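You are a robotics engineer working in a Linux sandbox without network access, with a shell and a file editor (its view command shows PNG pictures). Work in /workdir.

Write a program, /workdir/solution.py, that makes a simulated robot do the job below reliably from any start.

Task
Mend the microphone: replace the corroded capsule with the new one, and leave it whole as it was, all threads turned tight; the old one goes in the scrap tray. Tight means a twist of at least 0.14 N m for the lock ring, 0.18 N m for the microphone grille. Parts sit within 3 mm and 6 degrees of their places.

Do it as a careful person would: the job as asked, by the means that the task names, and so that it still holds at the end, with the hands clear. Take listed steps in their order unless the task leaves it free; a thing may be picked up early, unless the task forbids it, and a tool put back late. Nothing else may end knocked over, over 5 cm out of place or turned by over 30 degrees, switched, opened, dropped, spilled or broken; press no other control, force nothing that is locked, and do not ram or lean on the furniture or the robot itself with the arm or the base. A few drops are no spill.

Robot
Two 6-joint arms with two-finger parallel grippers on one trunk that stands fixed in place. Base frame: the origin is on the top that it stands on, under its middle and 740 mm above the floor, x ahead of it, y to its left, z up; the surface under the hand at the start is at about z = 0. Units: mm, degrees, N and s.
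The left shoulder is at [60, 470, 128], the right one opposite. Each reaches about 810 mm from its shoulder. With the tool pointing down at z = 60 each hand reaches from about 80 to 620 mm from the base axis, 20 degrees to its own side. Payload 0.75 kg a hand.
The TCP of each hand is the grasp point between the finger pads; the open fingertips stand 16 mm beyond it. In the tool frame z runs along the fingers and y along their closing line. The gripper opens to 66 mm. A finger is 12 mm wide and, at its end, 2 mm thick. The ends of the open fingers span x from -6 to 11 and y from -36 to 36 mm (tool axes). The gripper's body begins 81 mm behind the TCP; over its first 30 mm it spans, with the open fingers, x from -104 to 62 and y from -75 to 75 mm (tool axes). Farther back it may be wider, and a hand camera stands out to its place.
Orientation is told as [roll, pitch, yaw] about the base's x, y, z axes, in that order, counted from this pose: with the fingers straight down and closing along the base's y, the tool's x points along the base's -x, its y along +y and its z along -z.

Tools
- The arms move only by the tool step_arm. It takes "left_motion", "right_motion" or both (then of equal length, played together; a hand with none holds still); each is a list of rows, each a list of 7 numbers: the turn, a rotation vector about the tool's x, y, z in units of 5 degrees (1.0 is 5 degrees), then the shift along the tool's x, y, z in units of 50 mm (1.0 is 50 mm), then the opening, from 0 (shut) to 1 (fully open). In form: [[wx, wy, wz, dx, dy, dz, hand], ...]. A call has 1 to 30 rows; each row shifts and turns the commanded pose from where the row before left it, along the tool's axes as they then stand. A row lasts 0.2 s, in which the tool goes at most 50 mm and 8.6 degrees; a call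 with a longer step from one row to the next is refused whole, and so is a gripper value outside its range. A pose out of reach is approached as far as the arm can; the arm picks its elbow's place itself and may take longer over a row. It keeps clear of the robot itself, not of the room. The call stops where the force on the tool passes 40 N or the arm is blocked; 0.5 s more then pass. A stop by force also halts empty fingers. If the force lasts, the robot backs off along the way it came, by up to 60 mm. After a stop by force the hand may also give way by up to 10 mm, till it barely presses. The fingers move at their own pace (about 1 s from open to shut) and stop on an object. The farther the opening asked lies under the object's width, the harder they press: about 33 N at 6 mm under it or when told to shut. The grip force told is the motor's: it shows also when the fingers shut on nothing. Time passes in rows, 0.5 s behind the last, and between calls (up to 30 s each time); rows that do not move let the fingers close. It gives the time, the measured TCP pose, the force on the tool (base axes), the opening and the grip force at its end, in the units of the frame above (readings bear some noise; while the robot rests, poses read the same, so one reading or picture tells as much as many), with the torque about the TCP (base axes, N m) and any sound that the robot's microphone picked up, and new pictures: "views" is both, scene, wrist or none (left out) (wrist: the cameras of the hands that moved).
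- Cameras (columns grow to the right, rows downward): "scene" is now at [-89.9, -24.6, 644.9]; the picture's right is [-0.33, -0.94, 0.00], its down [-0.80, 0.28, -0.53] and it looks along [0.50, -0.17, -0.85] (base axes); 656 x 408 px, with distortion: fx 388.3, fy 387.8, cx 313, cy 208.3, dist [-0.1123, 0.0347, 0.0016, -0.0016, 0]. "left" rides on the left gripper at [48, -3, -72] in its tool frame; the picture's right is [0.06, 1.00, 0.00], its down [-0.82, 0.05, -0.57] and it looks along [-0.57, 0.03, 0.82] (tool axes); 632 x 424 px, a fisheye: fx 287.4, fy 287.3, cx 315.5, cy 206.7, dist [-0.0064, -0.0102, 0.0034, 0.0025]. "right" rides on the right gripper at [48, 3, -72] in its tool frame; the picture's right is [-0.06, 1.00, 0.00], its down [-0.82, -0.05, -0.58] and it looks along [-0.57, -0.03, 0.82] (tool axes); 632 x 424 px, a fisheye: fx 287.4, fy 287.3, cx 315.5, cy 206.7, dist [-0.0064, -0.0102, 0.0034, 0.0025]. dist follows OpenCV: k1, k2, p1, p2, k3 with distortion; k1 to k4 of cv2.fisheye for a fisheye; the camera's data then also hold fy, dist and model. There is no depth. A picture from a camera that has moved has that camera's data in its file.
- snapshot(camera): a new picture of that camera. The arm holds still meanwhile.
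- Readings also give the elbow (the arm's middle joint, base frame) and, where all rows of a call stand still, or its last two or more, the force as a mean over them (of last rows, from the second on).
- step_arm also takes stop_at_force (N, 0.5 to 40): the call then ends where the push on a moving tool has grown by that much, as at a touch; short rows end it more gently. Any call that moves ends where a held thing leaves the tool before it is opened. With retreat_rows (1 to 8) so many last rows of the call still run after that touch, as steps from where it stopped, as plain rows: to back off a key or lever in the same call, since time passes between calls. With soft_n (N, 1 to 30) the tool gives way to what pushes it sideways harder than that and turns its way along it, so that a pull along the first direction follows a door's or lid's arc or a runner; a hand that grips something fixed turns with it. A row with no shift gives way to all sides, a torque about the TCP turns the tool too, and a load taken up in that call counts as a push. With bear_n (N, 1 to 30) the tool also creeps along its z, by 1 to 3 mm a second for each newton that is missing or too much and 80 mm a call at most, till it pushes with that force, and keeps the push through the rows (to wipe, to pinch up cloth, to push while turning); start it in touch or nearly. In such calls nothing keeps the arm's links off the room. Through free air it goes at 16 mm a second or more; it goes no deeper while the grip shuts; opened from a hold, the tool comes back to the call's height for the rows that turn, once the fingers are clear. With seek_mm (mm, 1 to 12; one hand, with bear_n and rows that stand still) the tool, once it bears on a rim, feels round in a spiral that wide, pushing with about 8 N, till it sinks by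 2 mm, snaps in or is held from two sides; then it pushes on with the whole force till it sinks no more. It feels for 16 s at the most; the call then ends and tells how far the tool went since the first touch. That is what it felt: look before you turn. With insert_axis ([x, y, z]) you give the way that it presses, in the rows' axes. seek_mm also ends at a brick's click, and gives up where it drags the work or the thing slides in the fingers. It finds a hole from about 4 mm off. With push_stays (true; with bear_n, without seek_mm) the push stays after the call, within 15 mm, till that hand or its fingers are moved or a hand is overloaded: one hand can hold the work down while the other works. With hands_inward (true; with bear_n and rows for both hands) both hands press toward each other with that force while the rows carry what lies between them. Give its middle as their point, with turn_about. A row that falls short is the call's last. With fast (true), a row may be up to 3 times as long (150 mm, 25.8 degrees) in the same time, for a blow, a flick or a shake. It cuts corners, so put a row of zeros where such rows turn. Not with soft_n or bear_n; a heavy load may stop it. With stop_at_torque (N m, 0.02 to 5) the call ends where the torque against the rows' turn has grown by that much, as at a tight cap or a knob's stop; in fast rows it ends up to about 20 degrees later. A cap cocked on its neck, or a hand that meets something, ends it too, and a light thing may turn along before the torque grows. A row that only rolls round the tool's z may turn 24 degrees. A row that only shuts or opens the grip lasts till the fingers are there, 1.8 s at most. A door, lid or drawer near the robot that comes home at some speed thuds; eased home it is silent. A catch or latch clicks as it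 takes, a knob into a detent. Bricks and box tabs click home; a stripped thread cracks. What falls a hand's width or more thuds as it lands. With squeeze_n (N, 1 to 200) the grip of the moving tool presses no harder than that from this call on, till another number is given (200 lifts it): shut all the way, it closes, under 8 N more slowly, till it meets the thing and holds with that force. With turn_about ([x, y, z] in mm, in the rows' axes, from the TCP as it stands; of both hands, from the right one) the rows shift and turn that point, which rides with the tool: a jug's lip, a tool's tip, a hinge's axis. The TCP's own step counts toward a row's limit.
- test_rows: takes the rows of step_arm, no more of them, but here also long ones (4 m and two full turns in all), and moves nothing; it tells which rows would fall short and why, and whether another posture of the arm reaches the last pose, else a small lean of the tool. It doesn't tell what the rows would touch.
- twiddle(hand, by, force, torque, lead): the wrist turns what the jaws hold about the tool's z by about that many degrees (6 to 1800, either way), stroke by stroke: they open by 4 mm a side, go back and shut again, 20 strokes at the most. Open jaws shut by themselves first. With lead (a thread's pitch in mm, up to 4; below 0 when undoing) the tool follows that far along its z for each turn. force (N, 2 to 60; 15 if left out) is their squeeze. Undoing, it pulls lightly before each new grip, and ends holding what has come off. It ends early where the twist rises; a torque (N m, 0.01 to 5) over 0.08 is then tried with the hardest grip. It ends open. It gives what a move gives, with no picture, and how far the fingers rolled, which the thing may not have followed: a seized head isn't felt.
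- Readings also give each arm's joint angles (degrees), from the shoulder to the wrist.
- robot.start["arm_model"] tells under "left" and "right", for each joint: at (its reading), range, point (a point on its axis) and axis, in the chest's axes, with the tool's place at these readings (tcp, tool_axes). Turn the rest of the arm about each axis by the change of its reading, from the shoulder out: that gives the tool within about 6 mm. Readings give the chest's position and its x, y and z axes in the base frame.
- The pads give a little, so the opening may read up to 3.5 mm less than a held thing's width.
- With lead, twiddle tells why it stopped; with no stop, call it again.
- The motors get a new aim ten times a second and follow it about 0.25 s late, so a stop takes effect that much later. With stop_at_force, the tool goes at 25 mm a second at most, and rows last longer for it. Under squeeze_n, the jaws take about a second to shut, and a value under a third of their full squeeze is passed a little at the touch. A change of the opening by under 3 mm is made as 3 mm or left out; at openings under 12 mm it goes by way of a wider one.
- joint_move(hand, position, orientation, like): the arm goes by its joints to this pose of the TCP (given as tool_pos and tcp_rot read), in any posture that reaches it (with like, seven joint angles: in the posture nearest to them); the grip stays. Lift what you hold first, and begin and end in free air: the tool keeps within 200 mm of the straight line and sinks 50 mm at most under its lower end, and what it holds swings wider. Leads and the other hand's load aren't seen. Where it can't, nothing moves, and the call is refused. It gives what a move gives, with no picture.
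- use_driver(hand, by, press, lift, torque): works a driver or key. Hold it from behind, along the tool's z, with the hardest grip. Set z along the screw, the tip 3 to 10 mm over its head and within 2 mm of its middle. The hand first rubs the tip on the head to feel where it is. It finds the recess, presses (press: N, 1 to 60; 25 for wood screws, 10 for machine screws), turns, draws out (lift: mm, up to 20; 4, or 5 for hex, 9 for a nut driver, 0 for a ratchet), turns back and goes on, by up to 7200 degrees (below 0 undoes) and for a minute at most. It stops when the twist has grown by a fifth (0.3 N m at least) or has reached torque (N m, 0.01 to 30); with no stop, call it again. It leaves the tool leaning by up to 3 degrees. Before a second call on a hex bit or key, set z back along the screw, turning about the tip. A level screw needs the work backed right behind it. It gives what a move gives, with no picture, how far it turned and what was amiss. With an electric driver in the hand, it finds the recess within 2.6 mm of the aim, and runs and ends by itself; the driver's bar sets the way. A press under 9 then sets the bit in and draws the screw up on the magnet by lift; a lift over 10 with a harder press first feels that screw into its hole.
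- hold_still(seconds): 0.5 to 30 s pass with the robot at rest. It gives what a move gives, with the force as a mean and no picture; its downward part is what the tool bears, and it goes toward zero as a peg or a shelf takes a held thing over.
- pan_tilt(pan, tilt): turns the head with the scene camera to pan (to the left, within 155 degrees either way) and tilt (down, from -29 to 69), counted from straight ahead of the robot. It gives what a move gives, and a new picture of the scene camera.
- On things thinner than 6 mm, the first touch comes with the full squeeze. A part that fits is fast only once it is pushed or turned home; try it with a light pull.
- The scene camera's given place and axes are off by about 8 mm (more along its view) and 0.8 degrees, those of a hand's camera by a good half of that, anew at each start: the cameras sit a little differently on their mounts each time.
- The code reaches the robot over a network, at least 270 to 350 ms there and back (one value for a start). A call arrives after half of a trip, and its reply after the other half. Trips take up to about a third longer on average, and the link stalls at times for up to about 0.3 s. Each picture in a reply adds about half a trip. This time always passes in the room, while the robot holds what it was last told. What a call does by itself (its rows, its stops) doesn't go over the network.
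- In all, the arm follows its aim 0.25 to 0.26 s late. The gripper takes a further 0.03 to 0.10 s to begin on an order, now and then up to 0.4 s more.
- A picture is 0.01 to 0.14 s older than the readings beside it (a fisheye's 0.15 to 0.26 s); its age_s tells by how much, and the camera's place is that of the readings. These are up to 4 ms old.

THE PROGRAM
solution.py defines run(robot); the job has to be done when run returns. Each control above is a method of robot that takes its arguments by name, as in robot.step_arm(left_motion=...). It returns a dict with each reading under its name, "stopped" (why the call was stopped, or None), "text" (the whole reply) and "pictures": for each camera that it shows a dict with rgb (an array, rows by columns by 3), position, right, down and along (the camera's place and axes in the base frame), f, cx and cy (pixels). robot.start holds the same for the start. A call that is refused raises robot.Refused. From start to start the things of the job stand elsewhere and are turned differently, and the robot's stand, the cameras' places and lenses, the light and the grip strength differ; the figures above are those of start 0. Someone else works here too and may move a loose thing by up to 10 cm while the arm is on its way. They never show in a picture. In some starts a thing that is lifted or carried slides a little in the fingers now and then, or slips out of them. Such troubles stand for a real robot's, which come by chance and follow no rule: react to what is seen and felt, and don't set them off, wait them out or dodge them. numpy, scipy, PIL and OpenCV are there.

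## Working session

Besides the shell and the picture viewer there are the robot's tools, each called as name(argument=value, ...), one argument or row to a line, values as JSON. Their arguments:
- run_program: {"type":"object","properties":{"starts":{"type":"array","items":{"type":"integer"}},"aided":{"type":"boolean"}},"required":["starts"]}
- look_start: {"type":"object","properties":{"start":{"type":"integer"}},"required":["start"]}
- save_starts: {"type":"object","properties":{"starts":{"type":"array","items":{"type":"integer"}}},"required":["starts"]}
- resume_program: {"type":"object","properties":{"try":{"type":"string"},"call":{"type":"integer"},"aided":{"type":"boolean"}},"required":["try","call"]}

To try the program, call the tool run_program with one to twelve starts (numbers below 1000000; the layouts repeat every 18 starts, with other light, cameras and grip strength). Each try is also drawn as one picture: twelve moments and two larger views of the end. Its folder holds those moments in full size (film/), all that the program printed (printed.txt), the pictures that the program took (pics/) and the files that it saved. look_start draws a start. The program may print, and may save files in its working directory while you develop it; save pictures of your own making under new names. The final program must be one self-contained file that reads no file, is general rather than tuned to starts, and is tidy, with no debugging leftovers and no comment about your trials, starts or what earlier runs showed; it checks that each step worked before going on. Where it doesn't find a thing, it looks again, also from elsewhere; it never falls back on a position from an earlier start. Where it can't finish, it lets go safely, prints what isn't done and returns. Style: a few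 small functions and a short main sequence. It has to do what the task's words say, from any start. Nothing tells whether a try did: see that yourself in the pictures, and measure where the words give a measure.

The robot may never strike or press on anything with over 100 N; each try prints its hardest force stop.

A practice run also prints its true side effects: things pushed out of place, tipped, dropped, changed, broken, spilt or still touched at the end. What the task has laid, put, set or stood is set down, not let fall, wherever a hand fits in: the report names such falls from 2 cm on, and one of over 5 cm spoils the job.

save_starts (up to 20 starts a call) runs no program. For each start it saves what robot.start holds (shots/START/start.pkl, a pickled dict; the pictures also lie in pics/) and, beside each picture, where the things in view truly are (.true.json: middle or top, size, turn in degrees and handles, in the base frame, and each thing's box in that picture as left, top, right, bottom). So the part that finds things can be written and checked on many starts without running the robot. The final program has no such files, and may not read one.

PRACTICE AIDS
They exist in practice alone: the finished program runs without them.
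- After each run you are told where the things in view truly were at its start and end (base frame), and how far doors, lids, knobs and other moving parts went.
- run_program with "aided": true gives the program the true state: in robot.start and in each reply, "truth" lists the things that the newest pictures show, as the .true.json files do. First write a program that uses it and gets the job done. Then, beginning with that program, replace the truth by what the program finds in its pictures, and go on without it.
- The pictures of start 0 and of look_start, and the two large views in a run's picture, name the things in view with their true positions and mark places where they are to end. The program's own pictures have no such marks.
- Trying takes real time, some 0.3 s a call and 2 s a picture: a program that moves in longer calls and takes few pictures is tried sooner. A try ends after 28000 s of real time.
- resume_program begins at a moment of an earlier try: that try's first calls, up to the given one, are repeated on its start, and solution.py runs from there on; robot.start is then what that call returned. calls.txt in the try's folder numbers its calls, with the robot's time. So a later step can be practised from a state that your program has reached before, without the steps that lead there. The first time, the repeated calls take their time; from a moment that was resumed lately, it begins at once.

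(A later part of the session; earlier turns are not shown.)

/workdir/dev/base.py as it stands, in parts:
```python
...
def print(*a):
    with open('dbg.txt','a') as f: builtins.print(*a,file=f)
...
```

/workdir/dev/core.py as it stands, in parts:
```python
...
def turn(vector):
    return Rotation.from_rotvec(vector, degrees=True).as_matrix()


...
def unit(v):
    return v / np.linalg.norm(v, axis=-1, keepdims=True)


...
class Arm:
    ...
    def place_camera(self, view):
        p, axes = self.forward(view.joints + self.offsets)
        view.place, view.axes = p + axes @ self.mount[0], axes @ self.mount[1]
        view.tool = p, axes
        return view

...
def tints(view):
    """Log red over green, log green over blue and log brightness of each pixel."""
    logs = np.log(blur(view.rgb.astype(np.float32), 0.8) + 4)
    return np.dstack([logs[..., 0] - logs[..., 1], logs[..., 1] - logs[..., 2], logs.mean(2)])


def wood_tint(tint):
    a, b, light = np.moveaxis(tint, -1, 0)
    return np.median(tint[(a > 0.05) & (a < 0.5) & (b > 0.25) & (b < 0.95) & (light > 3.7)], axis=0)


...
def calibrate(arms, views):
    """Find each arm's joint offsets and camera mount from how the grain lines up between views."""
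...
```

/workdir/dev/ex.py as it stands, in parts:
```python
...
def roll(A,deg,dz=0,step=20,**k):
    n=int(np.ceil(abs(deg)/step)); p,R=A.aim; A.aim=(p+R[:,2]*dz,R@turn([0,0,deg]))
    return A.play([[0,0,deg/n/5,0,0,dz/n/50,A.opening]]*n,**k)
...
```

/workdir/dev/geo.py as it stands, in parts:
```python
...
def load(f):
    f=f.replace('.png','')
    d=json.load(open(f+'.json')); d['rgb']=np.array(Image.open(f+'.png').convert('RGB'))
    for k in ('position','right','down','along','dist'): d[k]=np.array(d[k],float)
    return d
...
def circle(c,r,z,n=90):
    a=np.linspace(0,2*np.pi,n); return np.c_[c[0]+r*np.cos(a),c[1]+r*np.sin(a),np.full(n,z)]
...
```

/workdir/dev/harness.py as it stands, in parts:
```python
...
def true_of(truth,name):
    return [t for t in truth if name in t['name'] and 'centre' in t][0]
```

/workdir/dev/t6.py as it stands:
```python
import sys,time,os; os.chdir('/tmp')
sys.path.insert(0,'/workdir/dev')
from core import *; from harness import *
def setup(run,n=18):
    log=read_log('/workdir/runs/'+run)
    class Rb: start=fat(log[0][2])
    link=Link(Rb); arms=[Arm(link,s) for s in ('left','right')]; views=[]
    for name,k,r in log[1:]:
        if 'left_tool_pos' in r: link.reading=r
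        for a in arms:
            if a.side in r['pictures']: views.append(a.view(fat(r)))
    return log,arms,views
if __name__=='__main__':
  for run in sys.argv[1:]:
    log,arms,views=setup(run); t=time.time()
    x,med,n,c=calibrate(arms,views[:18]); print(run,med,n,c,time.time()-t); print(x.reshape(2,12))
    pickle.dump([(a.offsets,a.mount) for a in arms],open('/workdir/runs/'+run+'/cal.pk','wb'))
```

View /workdir/pics/s.png

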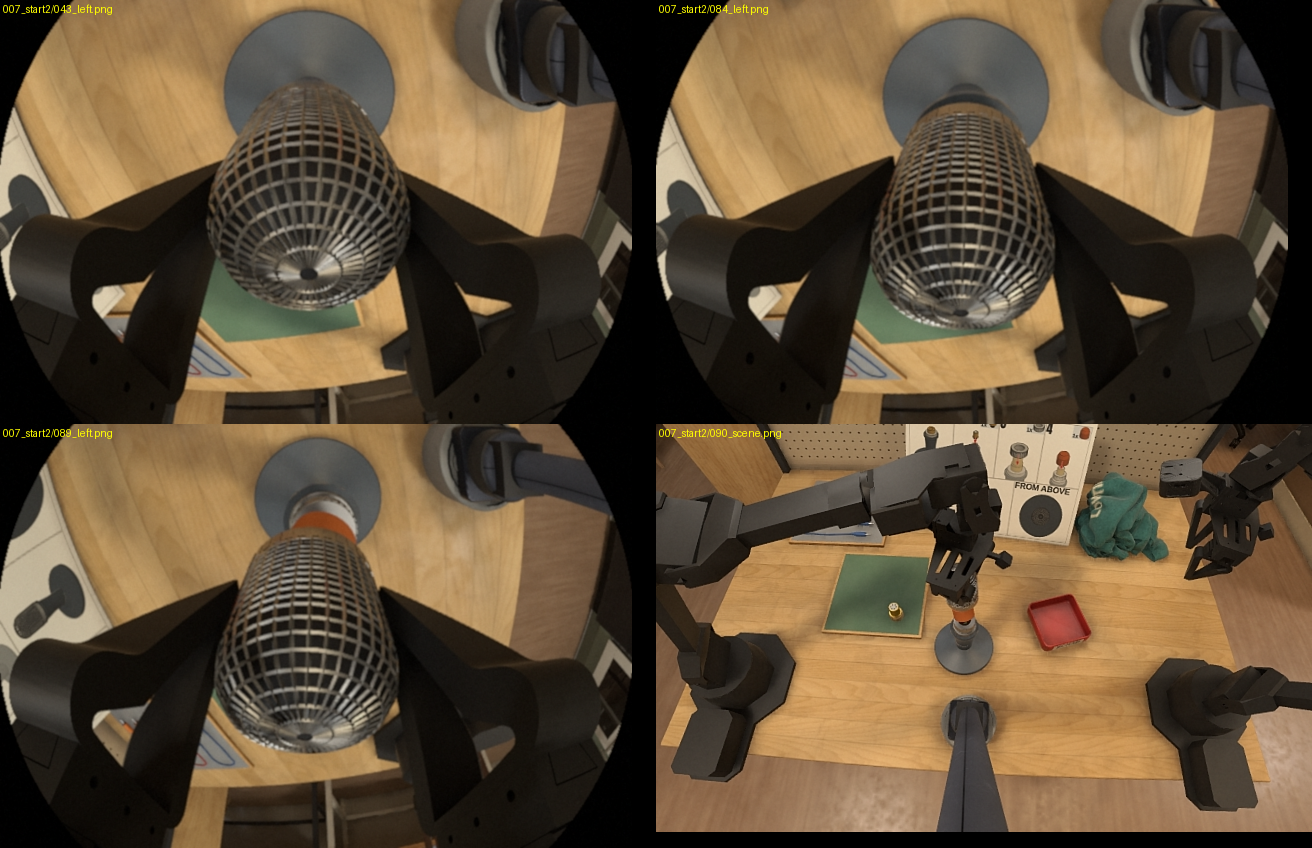

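```bash
cd /workdir; cat >> dev/core.py <<'EOF'


# ---------------------------------------------------------------- outlines of round things

FOOT = [(62, 0), (62, 5)]


def frame_of(axis):
    side = unit(np.cross(axis, np.eye(3)[np.argmin(abs(axis))]))
    return np.c_[side, np.cross(axis, side), axis]


def outline(view, shape, foot, axes):
    """A round thing's outline: points in the thing's own axes, their pixels and outward normals."""
    angles = np.linspace(0, 2 * np.pi, 90, endpoint=False)
    skin = np.vstack([np.c_[r * np.cos(angles), r * np.sin(angles), np.full(90, z)] for r, z in shape])
    pixels = view.pixels(foot + skin @ axes.T)
    ring = cv2.convexHull(pixels.astype(np.float32), returnPoints=False).ravel()
    ring = np.r_[ring, ring[0]]
    way = np.r_[0, np.cumsum(np.linalg.norm(np.diff(pixels[ring], axis=0), axis=1))]
    stations = np.linspace(0, way[-1], 120, endpoint=False)
    points = np.array([np.interp(stations, way, skin[ring, k]) for k in range(3)]).T
    pixels = view.pixels(foot + points @ axes.T)
    ahead = np.roll(pixels, -1, 0) - np.roll(pixels, 1, 0) + 1e-9
    return points, pixels, unit(ahead[:, ::-1] * [1, -1])


def edge_offsets(view, inside, pixels, normals, reach):
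    """How far along each normal the thing's edge lies, and whether one shows there."""
    steps = np.arange(-reach - 3, reach + 3.1, 0.5)
    uv = (pixels[:, None] + steps[:, None] * normals[:, None]).astype(np.float32)
    colour, member = (cv2.remap(x.astype(np.float32), uv[..., 0], uv[..., 1], cv2.INTER_LINEAR) for x in (view.rgb, inside))
    slope = np.linalg.norm(colour[:, 8:-4] - colour[:, 4:-8], axis=2)
    change = np.clip(member[:, :-12] - member[:, 12:], 0, 1)
    score = slope * change * (uv[:, 6:-6] > 3).all(2) * (uv[:, 6:-6] < np.array(view.rgb.shape[1::-1]) - 4).all(2)
    best = score.argmax(1)
    weight = np.clip(slope - 0.6 * slope[np.arange(len(best)), best][:, None], 0, None)
    weight = weight * (abs(np.arange(slope.shape[1]) - best[:, None]) <= 3)
    return weight @ steps[6:-6] / (weight.sum(1) + 1e-9), score.max(1) > 12


def fit_round(sights, shape, foot, axes=np.eye(3), free=(0, 1), reaches=(10, 5, 3, 2)):
    """Shift and tip a round thing till its outline meets the edges seen in (view, mask) pairs."""
    free = list(free)

    def moved(x):
        step = np.zeros(6)
        step[free] = x
        return foot + step[:3], turn(step[3:]) @ axes

    for reach in reaches:
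        edges = []
        for view, inside in sights:
            points, pixels, normals = outline(view, shape, foot, axes)
            offsets, found = edge_offsets(view, inside, pixels, normals, reach)
            edges.append((view, points[found], (pixels + normals * offsets[:, None])[found], normals[found]))

        def misses(x):
            at, facing = moved(x)
            return np.concatenate([((v.pixels(at + p @ facing.T) - seen) * n).sum(1) for v, p, seen, n in edges] + [0.05 * x])

        fit = least_squares(misses, np.zeros(len(free)), loss="cauchy", f_scale=reach / 4)
        foot, axes = moved(fit.x)
    return foot, axes, (abs(fit.fun[:-len(free)]) < 1).sum() / (120 * len(sights))


def grey_mask(view):
    off = tints(view)
    off = off - wood_tint(off)
    return (off[..., 0] + off[..., 1] < -0.4) & (off[..., 2] > -1.5)
EOF
cat > dev/t8.py <<'EOF'
from t6 import *
def setup2(run):
    log,arms,views=setup(run)
    key='/workdir/dev/cache_%s.pk'%abs(int(fat(log[0][2])['pictures']['left']['rgb'].sum()))
    if not os.path.exists(key):
        calibrate(arms,views[:18]); pickle.dump([(a.offsets,a.mount) for a in arms],open(key,'wb'))
    for a,(o,m) in zip(arms,pickle.load(open(key,'rb'))): a.offsets,a.mount=o,m
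    for v in views: v.arm.place_camera(v)
    return log,arms,views
def paint(v,items,scale=2):
    im=cv2.resize(v.rgb,None,fx=scale,fy=scale,interpolation=cv2.INTER_CUBIC)
    for shape,foot,axes in items:
        for u in outline(v,shape,foot,axes)[1][::2]: cv2.circle(im,tuple(np.round(((u+.5)*scale-.5)*16).astype(int)),12,(0,255,0),-1,cv2.LINE_AA,4)
    return im
if __name__=='__main__':
  for run in sys.argv[1:]:
    log,arms,views=setup2(run); m=np.array(true_of(log[0][2]['truth'],'desk')['centre'])*[1,1,0]; print(run,m)
    for i,v in enumerate(views[:22]):
        f,a,q=fit_round([(v,grey_mask(v))],FOOT,m); f3,a,q3=fit_round([(v,grey_mask(v))],FOOT,f,free=(0,1,2))
        if q>.4: print('  ',i,v.arm.side,(f-m)[:2],round(q,2),f3-m,round(q3,2))
EOF
python3 dev/t8.py 007_start2 005_start{9,14,4}
```

```text
007_start2 [176.  15.   0.]
   0 left [-1.12 -2.7 ] 0.92 [-0.81 -0.14  4.59] 0.92
   1 right [-1.73  0.32] 0.84 [-1.43 -2.98  5.31] 0.88
   2 left [-2.16 -2.65] 0.59 [-0.86 -1.07  4.48] 0.64
   3 right [-2.49  0.15] 0.52 [-0.94 -2.05  4.93] 0.54
   4 left [-2.9  -2.64] 0.5 [-0.96 -1.56  3.8 ] 0.5
   5 right [-2.76 -0.04] 0.48 [ 0.92 -2.95  7.13] 0.5
   6 left [-1.68 -4.42] 0.55 [2.25 3.09 6.43] 0.89
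   7 right [-2.42  2.38] 0.55 [ 2.35 -8.63  8.63] 0.82
   8 left [-0.79 -4.13] 0.56 [-2.02  2.98  6.48] 0.89
   9 right [-0.74  1.36] 0.54 [-2.13 -8.36  7.77] 0.79
   10 left [-1.46 -2.35] 0.75 [-1.3  -0.67  4.55] 0.83
   11 right [-1.56 -0.57] 0.76 [-1.57 -2.5   4.47] 0.85
   12 left [-2.79 -3.66] 0.51 [-1.03 -0.51  4.85] 0.65
   13 right [-1.68  0.67] 0.65 [-0.86 -2.6   5.47] 0.89
   14 left [-0.57 -3.9 ] 0.52 [-1.35  2.01  6.4 ] 0.6
   16 left [-1.89 -3.09] 0.87 [-1.43 -0.32  4.72] 0.88
   17 right [-1.71 -0.22] 0.84 [-1.23 -3.32  4.78] 0.89
   18 left [-0.95 -1.43] 0.63 [-0.86 -1.64  3.12] 0.72
   19 left [-0.85 -1.45] 0.54 [-0.79 -1.7   2.83] 0.72
   20 left [-8.93  1.16] 0.48 [-8.88  1.63  3.75] 0.7
   21 left [-8.85  1.47] 0.52 [-8.95  1.85  3.23] 0.72
005_start9 [152. -82.   0.]
   0 left [ 2.64 -4.35] 0.73 [3.2  0.84 6.36] 0.89
   1 right [ 3.45 -1.76] 0.62 [ 3.37 -3.43  4.44] 0.69
   2 left [ 3.25 -4.86] 0.63 [ 4.16 -1.29  5.97] 0.88
   3 right [ 3.1  -2.21] 0.7 [ 3.42 -2.69  3.66] 0.81
   5 right [ 2.62 -2.23] 0.68 [ 3.93 -3.04  4.29] 0.84
   6 left [ 2.47 -4.01] 0.57 [8.45 8.77 8.07] 0.82
   7 right [ 1.98 -0.43] 0.54 [ 5.9  -5.68  6.35] 0.89
   8 left [ 3.55 -5.35] 0.49 [2.18 8.48 9.17] 0.73
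   9 right [4.97 6.93] 0.77 [ 5.16  8.26 -1.49] 0.73
   10 left [ 2.84 -4.66] 0.61 [ 3.09 -1.19  5.56] 0.7
   11 right [ 3.21 -2.29] 0.64 [ 3.27 -2.8   4.06] 0.69
   12 left [ 2.72 -4.65] 0.62 [4.05 0.91 6.71] 0.89
   13 right [ 2.98 -1.83] 0.68 [ 3.53 -3.    4.02] 0.84
   15 right [ 2.9  -1.56] 0.52 [ 3.12 -2.64  1.85] 0.53
   16 left [ 2.83 -5.49] 0.64 [3.86 1.18 7.72] 0.89
   17 right [ 2.96 -1.74] 0.77 [ 3.42 -3.42  4.78] 0.86
   18 left [ 2.65 -4.69] 0.68 [3.58 1.31 6.94] 0.89
   19 right [ 3.49 -0.7 ] 0.42 [ 3.4  -3.74  4.98] 0.44
005_start14 [188. -26.   0.]
   0 left [ 6.5  -2.36] 0.72 [6.62 1.15 5.67] 0.89
   1 right [6.4  0.91] 0.76 [ 6.45 -1.65  5.26] 0.86
   2 left [ 6.05 -2.04] 0.46 [8.22 1.79 7.25] 0.48
   3 right [5.88 0.41] 0.57 [ 6.82 -0.89  4.55] 0.57
   5 right [ 5.72 -0.2 ] 0.56 [ 7.47 -1.3   4.63] 0.55
   6 left [ 6.22 -2.73] 0.52 [11.2   8.39  8.41] 0.84
   7 right [ 3.12 12.3 ] 0.55 [ 9.38 -4.44  6.54] 0.88
   8 left [ 7.86 -3.22] 0.54 [5.84 6.81 7.65] 0.82
   9 right [10.5  11.82] 0.73 [11.47 14.96 -2.71] 0.72
   10 left [ 7.09 -2.15] 0.66 [6.88 0.29 5.37] 0.87
   11 right [ 6.82 -0.13] 0.62 [ 6.41 -1.61  5.19] 0.83
   12 left [ 6.23 -2.59] 0.48 [7.71 1.58 5.84] 0.73
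   13 right [5.78 1.43] 0.49 [ 7.24 -1.62  5.15] 0.72
   16 left [ 7.09 -2.41] 0.67 [7.32 1.45 5.96] 0.88
   17 right [6.51 0.46] 0.74 [ 6.72 -2.35  5.38] 0.88
   18 left [ 6.75 -2.09] 0.7 [7.33 1.62 5.75] 0.8
   19 right [6.32 0.19] 0.74 [ 6.57 -2.46  5.19] 0.89
005_start4 [218. -63.   0.]
   0 left [-6.8   1.13] 0.72 [-7.14  6.36  7.1 ] 0.88
   1 right [-7.18  3.11] 0.69 [-7.44  0.83  5.57] 0.85
   2 left [-8.17  1.08] 0.47 [-5.84  7.56  9.71] 0.48
   3 right [-7.44  2.56] 0.54 [-7.16  1.76  5.55] 0.65
   5 right [-8.06  2.24] 0.63 [-7.    1.51  4.67] 0.7
   7 right [-8.71  4.45] 0.49 [-4.11 -3.16  8.31] 0.75
   8 left [-5.57 -1.05] 0.49 [-5.29 -2.05 -0.73] 0.49
   9 right [-5.99  4.17] 0.54 [-8.34 -2.23  7.01] 0.88
   10 left [-6.95  1.94] 0.48 [-7.31  3.42  2.85] 0.48
   11 right [-6.96  2.17] 0.64 [-7.55  1.19  4.76] 0.8
   12 left [-7.12  1.31] 0.59 [-6.69  6.78  7.23] 0.89
   13 right [-8.06  3.11] 0.5 [-6.64  0.57  5.47] 0.53
   15 right [-6.34  4.09] 0.51 [-7.4  -0.35  6.08] 0.72
   16 left [-7.04  0.84] 0.66 [-7.18  6.65  7.66] 0.89
   17 right [-7.33  3.23] 0.62 [-7.44  0.57  6.2 ] 0.86
   18 left [-6.81  0.07] 0.66 [-6.71  6.07  7.97] 0.82
   19 right [-7.19  2.89] 0.61 [-7.32  0.28  6.1 ] 0.86
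```

```bash
cd /workdir; ls; ls dev runs; cat dev/core.py
```

```text
dev
pics
runs
shots
solution.py
start0
dev:
__pycache__
ba.py
ba2.py
base.py
cache_73309017.pk
cache_76786702.pk
cache_83093743.pk
cache_85632576.pk
core.py
ex.py
geo.py
harness.py
kin.py
sheet.py
t1.py
t2.py
t3.py
t4.py
t5.py
t6.py
t7.py
t8.py

runs:
002_start0
003_start0
003_start11
003_start2
004_start2
005_start14
005_start2
005_start4
005_start9
006_start2
007_start2
import cv2
import numpy as np
from scipy.optimize import least_squares
from scipy.spatial import cKDTree
from scipy.spatial.transform import Rotation

UP = np.array([0.0, 0.0, 1.0])
JOINTS = [0, 1, 3, 4, 5, 6]
FINGERTIPS = np.array([[8.7, -32.6, 15.8], [8.7, 33.4, 15.8]])
PLAY = np.array([0.12, 0.35, 0.25, 0.2, 0.22, 0.2])


# ---------------------------------------------------------------- geometry

def turn(vector):
    return Rotation.from_rotvec(vector, degrees=True).as_matrix()


def turn_of(matrix):
    return Rotation.from_matrix(matrix).as_rotvec(degrees=True)


def unit(v):
    return v / np.linalg.norm(v, axis=-1, keepdims=True)


def pointing(yaw, lean=0.0, sway=0.0):
    """Tool axes: fingers down, camera facing yaw, then leant ahead and swayed sideways."""
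    return turn(UP * yaw) @ np.diag([-1.0, 1.0, -1.0]) @ turn([0, -lean, 0]) @ turn([sway, 0, 0])


def blur(image, sigma):
    return cv2.GaussianBlur(image, (0, 0), sigma)


class View:
    """A picture with its lens and the camera's place."""

    def __init__(self, picture):
        self.lens = picture
        self.rgb = np.asarray(picture["rgb"])
        self.place = np.array(picture["position"], float)
        self.axes = Rotation.from_matrix(np.array([picture[k] for k in ("right", "down", "along")]).T).as_matrix()
        self.focal = np.array([picture["f"], picture.get("fy", picture["f"])])
        self.centre = np.array([picture["cx"], picture["cy"]])
        self.dist = np.array(picture.get("dist", np.zeros(5)), float)
        self.fisheye = picture.get("model") == "fisheye"

    def pixels(self, points):
        """Where points of the base frame show; far outside the picture if they don't."""
        x, y, z = np.moveaxis((points - self.place) @ self.axes, -1, 0)
        k, r = self.dist, np.hypot(x, y) + 1e-9
        t = np.arctan2(r, z)
        if self.fisheye:
            s = t * np.polyval([*k[3::-1], 1], t * t) / r
            uv = np.stack([x * s, y * s], -1)
        else:
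            x, y = x / np.maximum(z, 1), y / np.maximum(z, 1)
            q = x * x + y * y
            s = np.polyval([k[4], k[1], k[0], 1], q)
            uv = np.stack([x * s + 2 * k[2] * x * y + k[3] * (q + 2 * x * x),
                           y * s + 2 * k[3] * x * y + k[2] * (q + 2 * y * y)], -1)
        return np.where((t < 1.08)[..., None], uv * self.focal + self.centre, -1e3)

    def rays(self, pixels):
        d = (np.atleast_2d(pixels) - self.centre) / self.focal
        if self.fisheye:
            r = t = np.linalg.norm(d, axis=1) + 1e-9
            for _ in range(6):
                t = r / np.polyval([*self.dist[3::-1], 1], t * t)
            local = np.c_[d * (np.sin(t) / r)[:, None], np.cos(t)]
        else:
            d = cv2.undistortPoints(d[:, None], np.eye(3), self.dist)[:, 0]
            local = unit(np.c_[d, np.ones(len(d))])
        return local @ self.axes.T

    def on_level(self, pixels, z):
        rays = self.rays(pixels)
        return self.place + rays * ((z - self.place[2]) / rays[:, 2])[:, None]

    def in_hand(self, points):
        return self.tool[0] + points @ self.tool[1].T

    def sample(self, image, points):
        uv = self.pixels(points).astype(np.float32)
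        return cv2.remap(image, uv[..., 0], uv[..., 1], cv2.INTER_LINEAR)


def level_grid(x0, x1, y0, y1, z, step=1.0):
    x, y = np.meshgrid(np.arange(x0, x1, step), np.arange(y0, y1, step), indexing="ij")
    return np.dstack([x, y, np.full(x.shape, float(z))])


# ---------------------------------------------------------------- arms

class Arm:
    """One arm. Poses are true ones: the readings corrected by what calibrate() finds."""

    def __init__(self, link, side):
        self.link, self.side, self.sign = link, side, 1 if side == "left" else -1
        start = link.reading
        model = start["arm_model"][side]
        chest = np.array(start["chest position"])
        self.at = np.array(model["at"])[JOINTS]
        self.limits = np.array(model["range"])[JOINTS]
        self.points = np.array(model["point"])[JOINTS] + chest
        self.hinges = unit(np.array(model["axis"])[JOINTS])
        self.home = np.array(model["tcp"]) + chest, Rotation.from_matrix(np.array(model["tool_axes"]).T).as_matrix()
        self.offsets = np.zeros(6)
        view, (p, axes) = View(start["pictures"][side]), self.read_pose()
        self.mount = axes.T @ (view.place - p), axes.T @ view.axes
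        self.aim = p, axes
        self.slack = np.zeros(6)
        self.opening = 1.0

    def read(self, name):
        return np.array(self.link.reading[f"{self.side}_{name}"])

    def read_pose(self):
        return self.read("tool_pos"), Rotation.from_euler("xyz", self.read("tcp_rot"), degrees=True).as_matrix() @ pointing(0)

    def forward(self, q, with_slopes=False):
        axes, shift, points, hinges = np.eye(3), np.zeros(3), [], []
        for point, hinge, step in zip(self.points, self.hinges, turn(self.hinges * (q - self.at)[:, None])):
            points.append(axes @ point + shift)
            hinges.append(axes @ hinge)
            shift, axes = shift + axes @ (point - step @ point), axes @ step
        p, axes = axes @ self.home[0] + shift, axes @ self.home[1]
        if with_slopes:
            return p, axes, np.c_[np.radians(np.cross(hinges, p - np.array(points))), hinges].T
        return p, axes

    def inverse(self, p, axes, q):
        """Joint angles near q for a pose, or None if it is out of reach."""
        for _ in range(60):
            at, facing, slopes = self.forward(q, True)
            miss = np.r_[p - at, turn_of(axes @ facing.T)]
            if abs(miss).max() < 0.01:
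                return q
            step = np.linalg.solve(slopes.T @ slopes + 1e-4 * np.eye(6), slopes.T @ miss)
            q = q + step * min(1, 15 / abs(step).max())
        return None

    def joints(self):
        rough = self.read("joint angles")[JOINTS]
        fine = self.inverse(*self.read_pose(), rough)
        return rough if fine is None else fine

    def pose(self):
        return self.forward(self.joints() + self.offsets)

    def place_camera(self, view):
        p, axes = self.forward(view.joints + self.offsets)
        view.place, view.axes = p + axes @ self.mount[0], axes @ self.mount[1]
        view.tool = p, axes
        return view

    def view(self, reply):
        view = View(reply["pictures"][self.side])
        view.arm, view.joints, view.width = self, self.joints(), float(self.read("width"))
        return self.place_camera(view)

    def look(self):
        return self.view(self.play([[0.0] * 6 + [self.opening]], views="wrist"))

    def play(self, rows, **options):
        for first in range(0, len(rows), 30):
            reply = self.link.call("step_arm", **{self.side + "_motion": rows[first:first + 30]}, **options)
            if reply["stopped"]:
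                self.aim = self.read_pose()
                break
        self.opening = rows[-1][6]
        return reply

    def rows_to(self, p, axes, pace=40.0):
        """Rows that take the commanded pose straight to a pose as the readings tell it."""
        start, facing = self.aim
        swing = turn_of(facing.T @ axes)
        count = int(max(np.linalg.norm(p - start) / pace, np.linalg.norm(swing) / 8)) + 1
        self.aim = p, axes
        return [[*(swing / count / 5).tolist(), *((facing @ turn(swing * i / count)).T @ (p - start) / count / 50).tolist(), self.opening]
                for i in range(count)]

    def command_for(self, p, axes):
        q = self.inverse(np.asarray(p, float), axes, self.joints() + self.offsets)
        return self.forward(q - self.offsets)

    def move(self, p, axes=None, pace=40.0, **options):
        axes = self.pose()[1] if axes is None else axes
        return self.play(self.rows_to(*self.command_for(p, axes), pace), **options)


class Link:
    """The robot, with its newest readings kept."""

    def __init__(self, robot):
        self.robot, self.reading = robot, robot.start

    def call(self, name, **arguments):
        reply = getattr(self.robot, name)(**arguments)
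        if "left_tool_pos" in reply:
            self.reading = reply
        return reply


# ---------------------------------------------------------------- calibration on the bench's grain

def tints(view):
    """Log red over green, log green over blue and log brightness of each pixel."""
    logs = np.log(blur(view.rgb.astype(np.float32), 0.8) + 4)
    return np.dstack([logs[..., 0] - logs[..., 1], logs[..., 1] - logs[..., 2], logs.mean(2)])


def wood_tint(tint):
    a, b, light = np.moveaxis(tint, -1, 0)
    return np.median(tint[(a > 0.05) & (a < 0.5) & (b > 0.25) & (b < 0.95) & (light > 3.7)], axis=0)


def grain_marks(view):
    """Marks in the wood's grain as seen from above: places, descriptors and directions."""
    tint = tints(view)
    off = tint - wood_tint(tint)
    wood = ((abs(off[..., 0]) < 0.09) & (abs(off[..., 1]) < 0.16) & (off[..., 2] > -0.7)).astype(np.uint8)
    wood = cv2.erode(cv2.morphologyEx(wood, cv2.MORPH_OPEN, np.ones((7, 7))), np.ones((5, 5)))
    grid = level_grid(-60, 450, -380, 380, 0)
    light, mask = cv2.split(view.sample(np.dstack([np.log(view.rgb.sum(2) + 10.0), wood]).astype(np.float32), grid))
    mask = ((mask > 0.99) & (unit(view.place - grid)[..., 2] > 0.4)).astype(np.float32)

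    def mean(image, sigma):
        return blur(image * mask, sigma) / (blur(mask, sigma) + 1e-6)

    grain = (mean(light, 1) - mean(light, 4)) * mask
    grain = np.clip(128 + 45 * grain / (np.sqrt(mean(grain ** 2, 12)) + 1e-3), 15, 240).astype(np.uint8)
    finder = cv2.SIFT_create(2500, contrastThreshold=0.02, edgeThreshold=20)
    marks, looks = finder.detectAndCompute(grain, cv2.erode(mask.astype(np.uint8), np.ones((7, 7))))
    places = np.array([[m.pt[1], m.pt[0], 0] for m in marks]).reshape(-1, 3) + grid[0, 0]
    return places, looks, np.array([m.angle for m in marks])


def shared_marks(first, second):
    """Places of the marks that two views have in common."""
    (a, a_looks, a_angles), (b, b_looks, b_angles) = first, second
    none = np.zeros((0, 3)), np.zeros((0, 3))
    if min(len(a), len(b)) < 50:
        return none
    gap = (a_looks ** 2).sum(1)[:, None] + (b_looks ** 2).sum(1) - 2 * a_looks @ b_looks.T
    near = cKDTree(a).sparse_distance_matrix(cKDTree(b), 65, output_type="ndarray")
    near = near[abs((a_angles[near["i"]] - b_angles[near["j"]] + 180) % 360 - 180) < 30]
    cost = np.full(gap.shape, 1e9, np.float32)
    cost[near["i"], near["j"]] = gap[near["i"], near["j"]]
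    best, two = cost.argmin(1), np.partition(cost, 1, axis=1)
    clear = (two[:, 0] < 0.64 * two[:, 1]) & (two[:, 1] < 1e9)
    a, b = a[clear], b[best[clear]]
    if len(a) < 25:
        return none
    agree = cv2.findHomography(a[:, :2].copy(), b[:, :2].copy(), cv2.RANSAC, 2.0, maxIters=4000)[1].ravel() > 0
    return (a[agree], b[agree]) if agree.sum() >= 20 else none


def fingertip_corners(views):
    """Pixels of the two open fingertips' near corners, which stay put while all else changes."""
    light = np.percentile([v.rgb.max(2) for v in views], 70, axis=0).astype(np.float32)
    light = cv2.resize(light, None, fx=4, fy=4, interpolation=cv2.INTER_CUBIC)
    corners = []
    for side, guess in zip((-1, 1), views[0].pixels(views[0].in_hand(FINGERTIPS))):
        left, top = np.maximum(4 * (guess - 75), 0).astype(int)
        patch = light[top:top + 600, left:left + 600]
        dark = patch < np.mean(np.percentile(patch, [3, 55]))
        outline = max(cv2.findContours(dark.astype(np.uint8), cv2.RETR_EXTERNAL, cv2.CHAIN_APPROX_NONE)[0], key=cv2.contourArea)
        outline = (outline[:, 0] + [left, top] + 0.5) / 4 - 0.5
        tip = outline[np.argmin(outline @ [0.6 * side, 1])]
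        reach, inner = np.linalg.norm(outline - tip, axis=1), (outline - tip) @ [side, -0.6] < 0
        lines = [cv2.fitLine(outline[part].astype(np.float32), cv2.DIST_HUBER, 0, 0.01, 0.01).ravel()
                 for part in (inner & (reach > 3) & (reach < 17), ~inner & (reach > 6) & (reach < 35))]
        along = np.linalg.solve(np.c_[lines[0][:2], -lines[1][:2]], lines[1][2:] - lines[0][2:])[0]
        corners.append(lines[0][2:] + along * lines[0][:2])
    return np.array(corners)


def calibrate(arms, views):
    """Find each arm's joint offsets and camera mount from how the grain lines up between views."""
    marks = [grain_marks(v) for v in views]
    pairs = []
    for i in range(len(views)):
        for j in range(i):
            a, b = shared_marks(marks[i], marks[j])
            keep = np.linspace(0, len(a) - 1, min(len(a), 50)).astype(int)
            pairs += [(i, j, *(unit(x - views[n].place) @ views[n].axes for n, x in ((i, a[k]), (j, b[k])))) for k in keep]
    first, second, first_rays, second_rays = map(np.array, zip(*pairs))
    own = [[v for v in views if v.arm is arm] for arm in arms]
    tips = [(vs[0], fingertip_corners(vs)) for vs in own]
    mounts = [arm.mount for arm in arms]
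    spread = np.tile([1.0, 0.5, 0.5, 2.5, 1.0, 2.5, 4, 4, 4, 0.4, 0.4, 0.4], len(arms))

    def apply(x):
        for arm, (place, axes), part in zip(arms, mounts, x.reshape(-1, 12)):
            arm.offsets, arm.mount = part[:6], (place + part[6:9], turn(part[9:]) @ axes)
        for view in views:
            view.arm.place_camera(view)

    def misses(x):
        apply(x)
        places, axes = np.array([v.place for v in views]), np.array([v.axes for v in views])
        sights = [(places[n], np.einsum("kij,kj->ki", axes[n], rays)) for n, rays in ((first, first_rays), (second, second_rays))]
        out = []
        for (eye, ray), (other_eye, other_ray) in (sights, sights[::-1]):
            out.append(unit(eye - ray * (eye[:, 2] / ray[:, 2])[:, None] - other_eye) - other_ray)
        return np.r_[200 * np.ravel(out), np.ravel([v.pixels(v.in_hand(FINGERTIPS)) - seen for v, seen in tips]), x / spread]

    x = np.zeros(len(spread))
    for scale in (3.0, 0.5):
        x = least_squares(misses, x, loss="cauchy", f_scale=scale, x_scale=spread, max_nfev=25).x
    return x, np.median(abs(misses(x)[:-len(x)])), len(pairs), np.bincount(np.r_[first,second])


SURVEY=[(200,220,280,-90,0,0),(250,170,230,-20,-15,0),(280,170,240,-165,-10,0),(300,290,140,-130,0,0),(130,290,130,-70,-10,0),(170,200,250,-90,-35,0),(200,190,230,-90,0,25),(220,250,220,-90,20,-25),(220,230,260,-120,-15,-20)]
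def both(link,arms,rows,**o):
    n=max(map(len,rows)); rows=[r+[[0.0]*6+[a.opening]]*(n-len(r)) for a,r in zip(arms,rows)]
    return link.call('step_arm',**{a.side+'_motion':r for a,r in zip(arms,rows)},**o)


# ---------------------------------------------------------------- outlines of round things

FOOT = [(62, 0), (62, 5)]


def frame_of(axis):
    side = unit(np.cross(axis, np.eye(3)[np.argmin(abs(axis))]))
    return np.c_[side, np.cross(axis, side), axis]


def outline(view, shape, foot, axes):
    """A round thing's outline: points in the thing's own axes, their pixels and outward normals."""
    angles = np.linspace(0, 2 * np.pi, 90, endpoint=False)
    skin = np.vstack([np.c_[r * np.cos(angles), r * np.sin(angles), np.full(90, z)] for r, z in shape])
    pixels = view.pixels(foot + skin @ axes.T)
    ring = cv2.convexHull(pixels.astype(np.float32), returnPoints=False).ravel()
    ring = np.r_[ring, ring[0]]
    way = np.r_[0, np.cumsum(np.linalg.norm(np.diff(pixels[ring], axis=0), axis=1))]
    stations = np.linspace(0, way[-1], 120, endpoint=False)
    points = np.array([np.interp(stations, way, skin[ring, k]) for k in range(3)]).T
    pixels = view.pixels(foot + points @ axes.T)
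    ahead = np.roll(pixels, -1, 0) - np.roll(pixels, 1, 0) + 1e-9
    return points, pixels, unit(ahead[:, ::-1] * [1, -1])


def edge_offsets(view, inside, pixels, normals, reach):
    """How far along each normal the thing's edge lies, and whether one shows there."""
    steps = np.arange(-reach - 3, reach + 3.1, 0.5)
    uv = (pixels[:, None] + steps[:, None] * normals[:, None]).astype(np.float32)
    colour, member = (cv2.remap(x.astype(np.float32), uv[..., 0], uv[..., 1], cv2.INTER_LINEAR) for x in (view.rgb, inside))
    slope = np.linalg.norm(colour[:, 8:-4] - colour[:, 4:-8], axis=2)
    change = np.clip(member[:, :-12] - member[:, 12:], 0, 1)
    score = slope * change * (uv[:, 6:-6] > 3).all(2) * (uv[:, 6:-6] < np.array(view.rgb.shape[1::-1]) - 4).all(2)
    best = score.argmax(1)
    weight = np.clip(slope - 0.6 * slope[np.arange(len(best)), best][:, None], 0, None)
    weight = weight * (abs(np.arange(slope.shape[1]) - best[:, None]) <= 3)
    return weight @ steps[6:-6] / (weight.sum(1) + 1e-9), score.max(1) > 12


def fit_round(sights, shape, foot, axes=np.eye(3), free=(0, 1), reaches=(10, 5, 3, 2)):
    """Shift and tip a round thing till its outline meets the edges seen in (view, mask) pairs."""
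    free = list(free)

    def moved(x):
        step = np.zeros(6)
        step[free] = x
        return foot + step[:3], turn(step[3:]) @ axes

    for reach in reaches:
        edges = []
        for view, inside in sights:
            points, pixels, normals = outline(view, shape, foot, axes)
            offsets, found = edge_offsets(view, inside, pixels, normals, reach)
            edges.append((view, points[found], (pixels + normals * offsets[:, None])[found], normals[found]))

        def misses(x):
            at, facing = moved(x)
            return np.concatenate([((v.pixels(at + p @ facing.T) - seen) * n).sum(1) for v, p, seen, n in edges] + [0.05 * x])

        fit = least_squares(misses, np.zeros(len(free)), loss="cauchy", f_scale=reach / 4)
        foot, axes = moved(fit.x)
    return foot, axes, (abs(fit.fun[:-len(free)]) < 1).sum() / (120 * len(sights))


def grey_mask(view):
    off = tints(view)
    off = off - wood_tint(off)
    return (off[..., 0] + off[..., 1] < -0.4) & (off[..., 2] > -1.5)
```

```bash
cd /workdir; cat dev/harness.py dev/ex.py dev/t8.py; cat solution.py
```

```text
import os,glob,pickle,builtins,time
import numpy as np
from PIL import Image
np.set_printoptions(precision=2,suppress=True,linewidth=250)
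def dbg(*a):
    with open('dbg.txt','a') as f: builtins.print(*a,file=f)
def slim(r,files):
    d={k:v for k,v in r.items() if k!='pictures'}
    d['pictures']={c:{**{a:b for a,b in p.items() if a!='rgb'},'file':files.get(c)} for c,p in (r.get('pictures') or {}).items()}
    return d
def fat(r):
    d=dict(r); d['pictures']={c:{**p,'rgb':np.array(Image.open(p['file']).convert('RGB'))} for c,p in r['pictures'].items()}
    return d
def read_log(run):
    out=[]
    with open(run+'/log.pk','rb') as f:
        while True:
            try: out.append(pickle.load(f))
            except EOFError: return out
class Dev:
    """Logs every call; replays the first calls of an earlier try."""
    def __init__(s,robot,replay=None,upto=0):
        s.r=robot; s.Refused=robot.Refused if robot else Exception; s.n=0; s.old=read_log('/workdir/runs/'+replay)[:upto+1] if replay else []
        s.f=open('log.pk','wb')
        if s.old: s.start=fat(s.old[0][2]); s.put(s.old[0])
        else: s.start=robot.start; s.put(('start',{},slim(s.start,s.files(s.start))))
        s.last=s.start; s.truth=s.start.get('truth')
    def files(s,r):
        out={}
        for c,p in (r.get('pictures') or {}).items():
            fs=sorted(glob.glob(os.getcwd()+f'/pics/*_{c}.png'),key=lambda f:int(f.split('/')[-1].split('_')[0]))
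            out[c]=fs[-1] if fs else None
        return out
    def put(s,e): pickle.dump(e,s.f); s.f.flush()
    def __getattr__(s,n):
        def f(**k):
            if s.n+1<len(s.old):
                s.n+=1; e=s.old[s.n]
                if e[0]!=n: raise RuntimeError(f'replay mismatch at {s.n}: {e[0]} vs {n}')
                s.put(e)
                if 'refused' in e[2]: raise s.Refused(e[2]['refused'])
                r=fat(e[2])
            else:
                try: r=getattr(s.r,n)(**k)
                except s.Refused as x:
                    s.n+=1; s.put((n,k,{'refused':str(x),'pictures':{}})); dbg('REFUSED',s.n,n,x); raise
                s.n+=1; s.put((n,k,slim(r,s.files(r))))
            if 'left_tool_pos' in r: s.last=r
            if r.get('truth'): s.truth=r['truth']
            return r
        return f
def extra(r):
    return [l for l in r['text'].split('\n') if not l.startswith(('left_','right_','chest','head','time_s','left joints allow','right joints allow'))]
def show(arm,tag=''):
    r=arm.link.reading; p,R=arm.pose()
    dbg(f"[{arm.link.robot.n}] {tag} t={r['time_s']} p={p.round(1)} z={np.degrees(R[:2,2]).round(1)} yaw={np.degrees(np.arctan2(-R[1,0],-R[0,0])):.0f} F={arm.read('wrist_force')} T={arm.read('ft_torque')} w={arm.read('width')} g={arm.read('grip_force')}",r['stopped'] or '',extra(r) or '')
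def things(dev,*names):
    for t in dev.truth or []:
        if 'centre' in t and any(n in t['name'] for n in names or ('desk','grille','caps','ring','foam','wind')): dbg('    T',t['name'],t['centre'],t.get('size'),'yaw',t.get('yaw'),'tilt',t.get('tilt'))
def true_of(truth,name):
    return [t for t in truth if name in t['name'] and 'centre' in t][0]
from core import *; from harness import *
def begin(robot,replay=None,upto=0):
    dev=Dev(robot,replay,upto); link=Link(dev); arms=[Arm(link,s) for s in ('left','right')]; views=[]
    for x,y,z,yaw,lean,sway in SURVEY:
        both(link,arms,[a.rows_to(np.array([x,y*a.sign,z],float),pointing(yaw*a.sign,lean,sway*a.sign)) for a in arms])
        r=both(link,arms,[[[0.0]*6+[1.0]]]*2,views='wrist'); views+=[a.view(r) for a in arms]
    key='/workdir/dev/cache_%s.pk'%abs(int(dev.start['pictures']['left']['rgb'].sum()))
    if os.path.exists(key):
        for a,(o,m) in zip(arms,pickle.load(open(key,'rb'))): a.offsets,a.mount=o,m
        for v in views: v.arm.place_camera(v)
    else:
        dbg(calibrate(arms,views)[:3]); pickle.dump([(a.offsets,a.mount) for a in arms],open(key,'wb'))
    both(link,arms,[a.rows_to(np.array([230,330*a.sign,260],float),pointing(-70*a.sign)) for a in arms])
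    return dev,link,arms,views
def settle(A,p,R,n=3,gain=.7):
    p=np.array(p,float); A.move(p,R)
    for i in range(n):
        qt=A.inverse(p,R,A.joints()+A.offsets)-A.offsets; e=qt-A.joints(); qc=A.inverse(*A.aim,qt)
        d=A.pose()[0]-p
        if np.hypot(*d[:2])<.5 and abs(d[2])<1.5: break
        A.play(A.rows_to(*A.forward(qc+e*gain)))
def grip(A,op,**k): return A.play([[0.0]*6+[float(op)]],**k)
def seen(dev,A,cam='scene'):
    dev.snapshot(camera=cam); things(dev)
def roll(A,deg,dz=0,step=20,**k):
    n=int(np.ceil(abs(deg)/step)); p,R=A.aim; A.aim=(p+R[:,2]*dz,R@turn([0,0,deg]))
    return A.play([[0,0,deg/n/5,0,0,dz/n/50,A.opening]]*n,**k)
def shift(A,v,n=1,**k):
    p,R=A.aim; return A.play(A.rows_to(p+np.array(v,float),R,pace=np.linalg.norm(v)/n+.01),**k)
def roll_to(A,q6,**k): return roll(A,-(q6-A.joints()[5])*(1 if A.side=='left' else -1),**k)
from t6 import *
def setup2(run):
    log,arms,views=setup(run)
    key='/workdir/dev/cache_%s.pk'%abs(int(fat(log[0][2])['pictures']['left']['rgb'].sum()))
    if not os.path.exists(key):
        calibrate(arms,views[:18]); pickle.dump([(a.offsets,a.mount) for a in arms],open(key,'wb'))
    for a,(o,m) in zip(arms,pickle.load(open(key,'rb'))): a.offsets,a.mount=o,m
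    for v in views: v.arm.place_camera(v)
    return log,arms,views
def paint(v,items,scale=2):
    im=cv2.resize(v.rgb,None,fx=scale,fy=scale,interpolation=cv2.INTER_CUBIC)
    for shape,foot,axes in items:
        for u in outline(v,shape,foot,axes)[1][::2]: cv2.circle(im,tuple(np.round(((u+.5)*scale-.5)*16).astype(int)),12,(0,255,0),-1,cv2.LINE_AA,4)
    return im
if __name__=='__main__':
  for run in sys.argv[1:]:
    log,arms,views=setup2(run); m=np.array(true_of(log[0][2]['truth'],'desk')['centre'])*[1,1,0]; print(run,m)
    for i,v in enumerate(views[:22]):
        f,a,q=fit_round([(v,grey_mask(v))],FOOT,m); f3,a,q3=fit_round([(v,grey_mask(v))],FOOT,f,free=(0,1,2))
        if q>.4: print('  ',i,v.arm.side,(f-m)[:2],round(q,2),f3-m,round(q3,2))
import sys; sys.path.insert(0,'/workdir/dev')
from ex import *
def run(robot):
    dev,link,(L,R),views=begin(robot,'006_start2',29)
    m=np.array(true_of(dev.start['truth'],'desk')['centre'])*[1,1,0]
    A=L; Rr=pointing(-75)
    settle(A,m+[0,0,200],Rr); show(A,'above'); A.look()
    settle(A,m+[0,0,138],Rr); show(A,'around'); A.look()
    for i in range(5):
        roll_to(A,-150); show(A,'wound'); dbg(A.joints())
        grip(A,0,squeeze_n=20); show(A,'grip'); 
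        roll(A,-300,-1.2); show(A,'turned'); A.look(); things(dev,'desk','grille','foam','ring','corr')
        shift(A,[0,0,10],2); show(A,'pull');A.look(); things(dev,'desk','grille','foam','ring','corr')
        g=true_of(dev.truth,'grille')['centre'][2]; d=true_of(dev.truth,'desk')['centre'][2]
        if g-d>81.5: break
        shift(A,[0,0,-10],2); grip(A,1)
    shift(A,[0,0,70],5); show(A,'lift'); A.look(); seen(dev,A)
```

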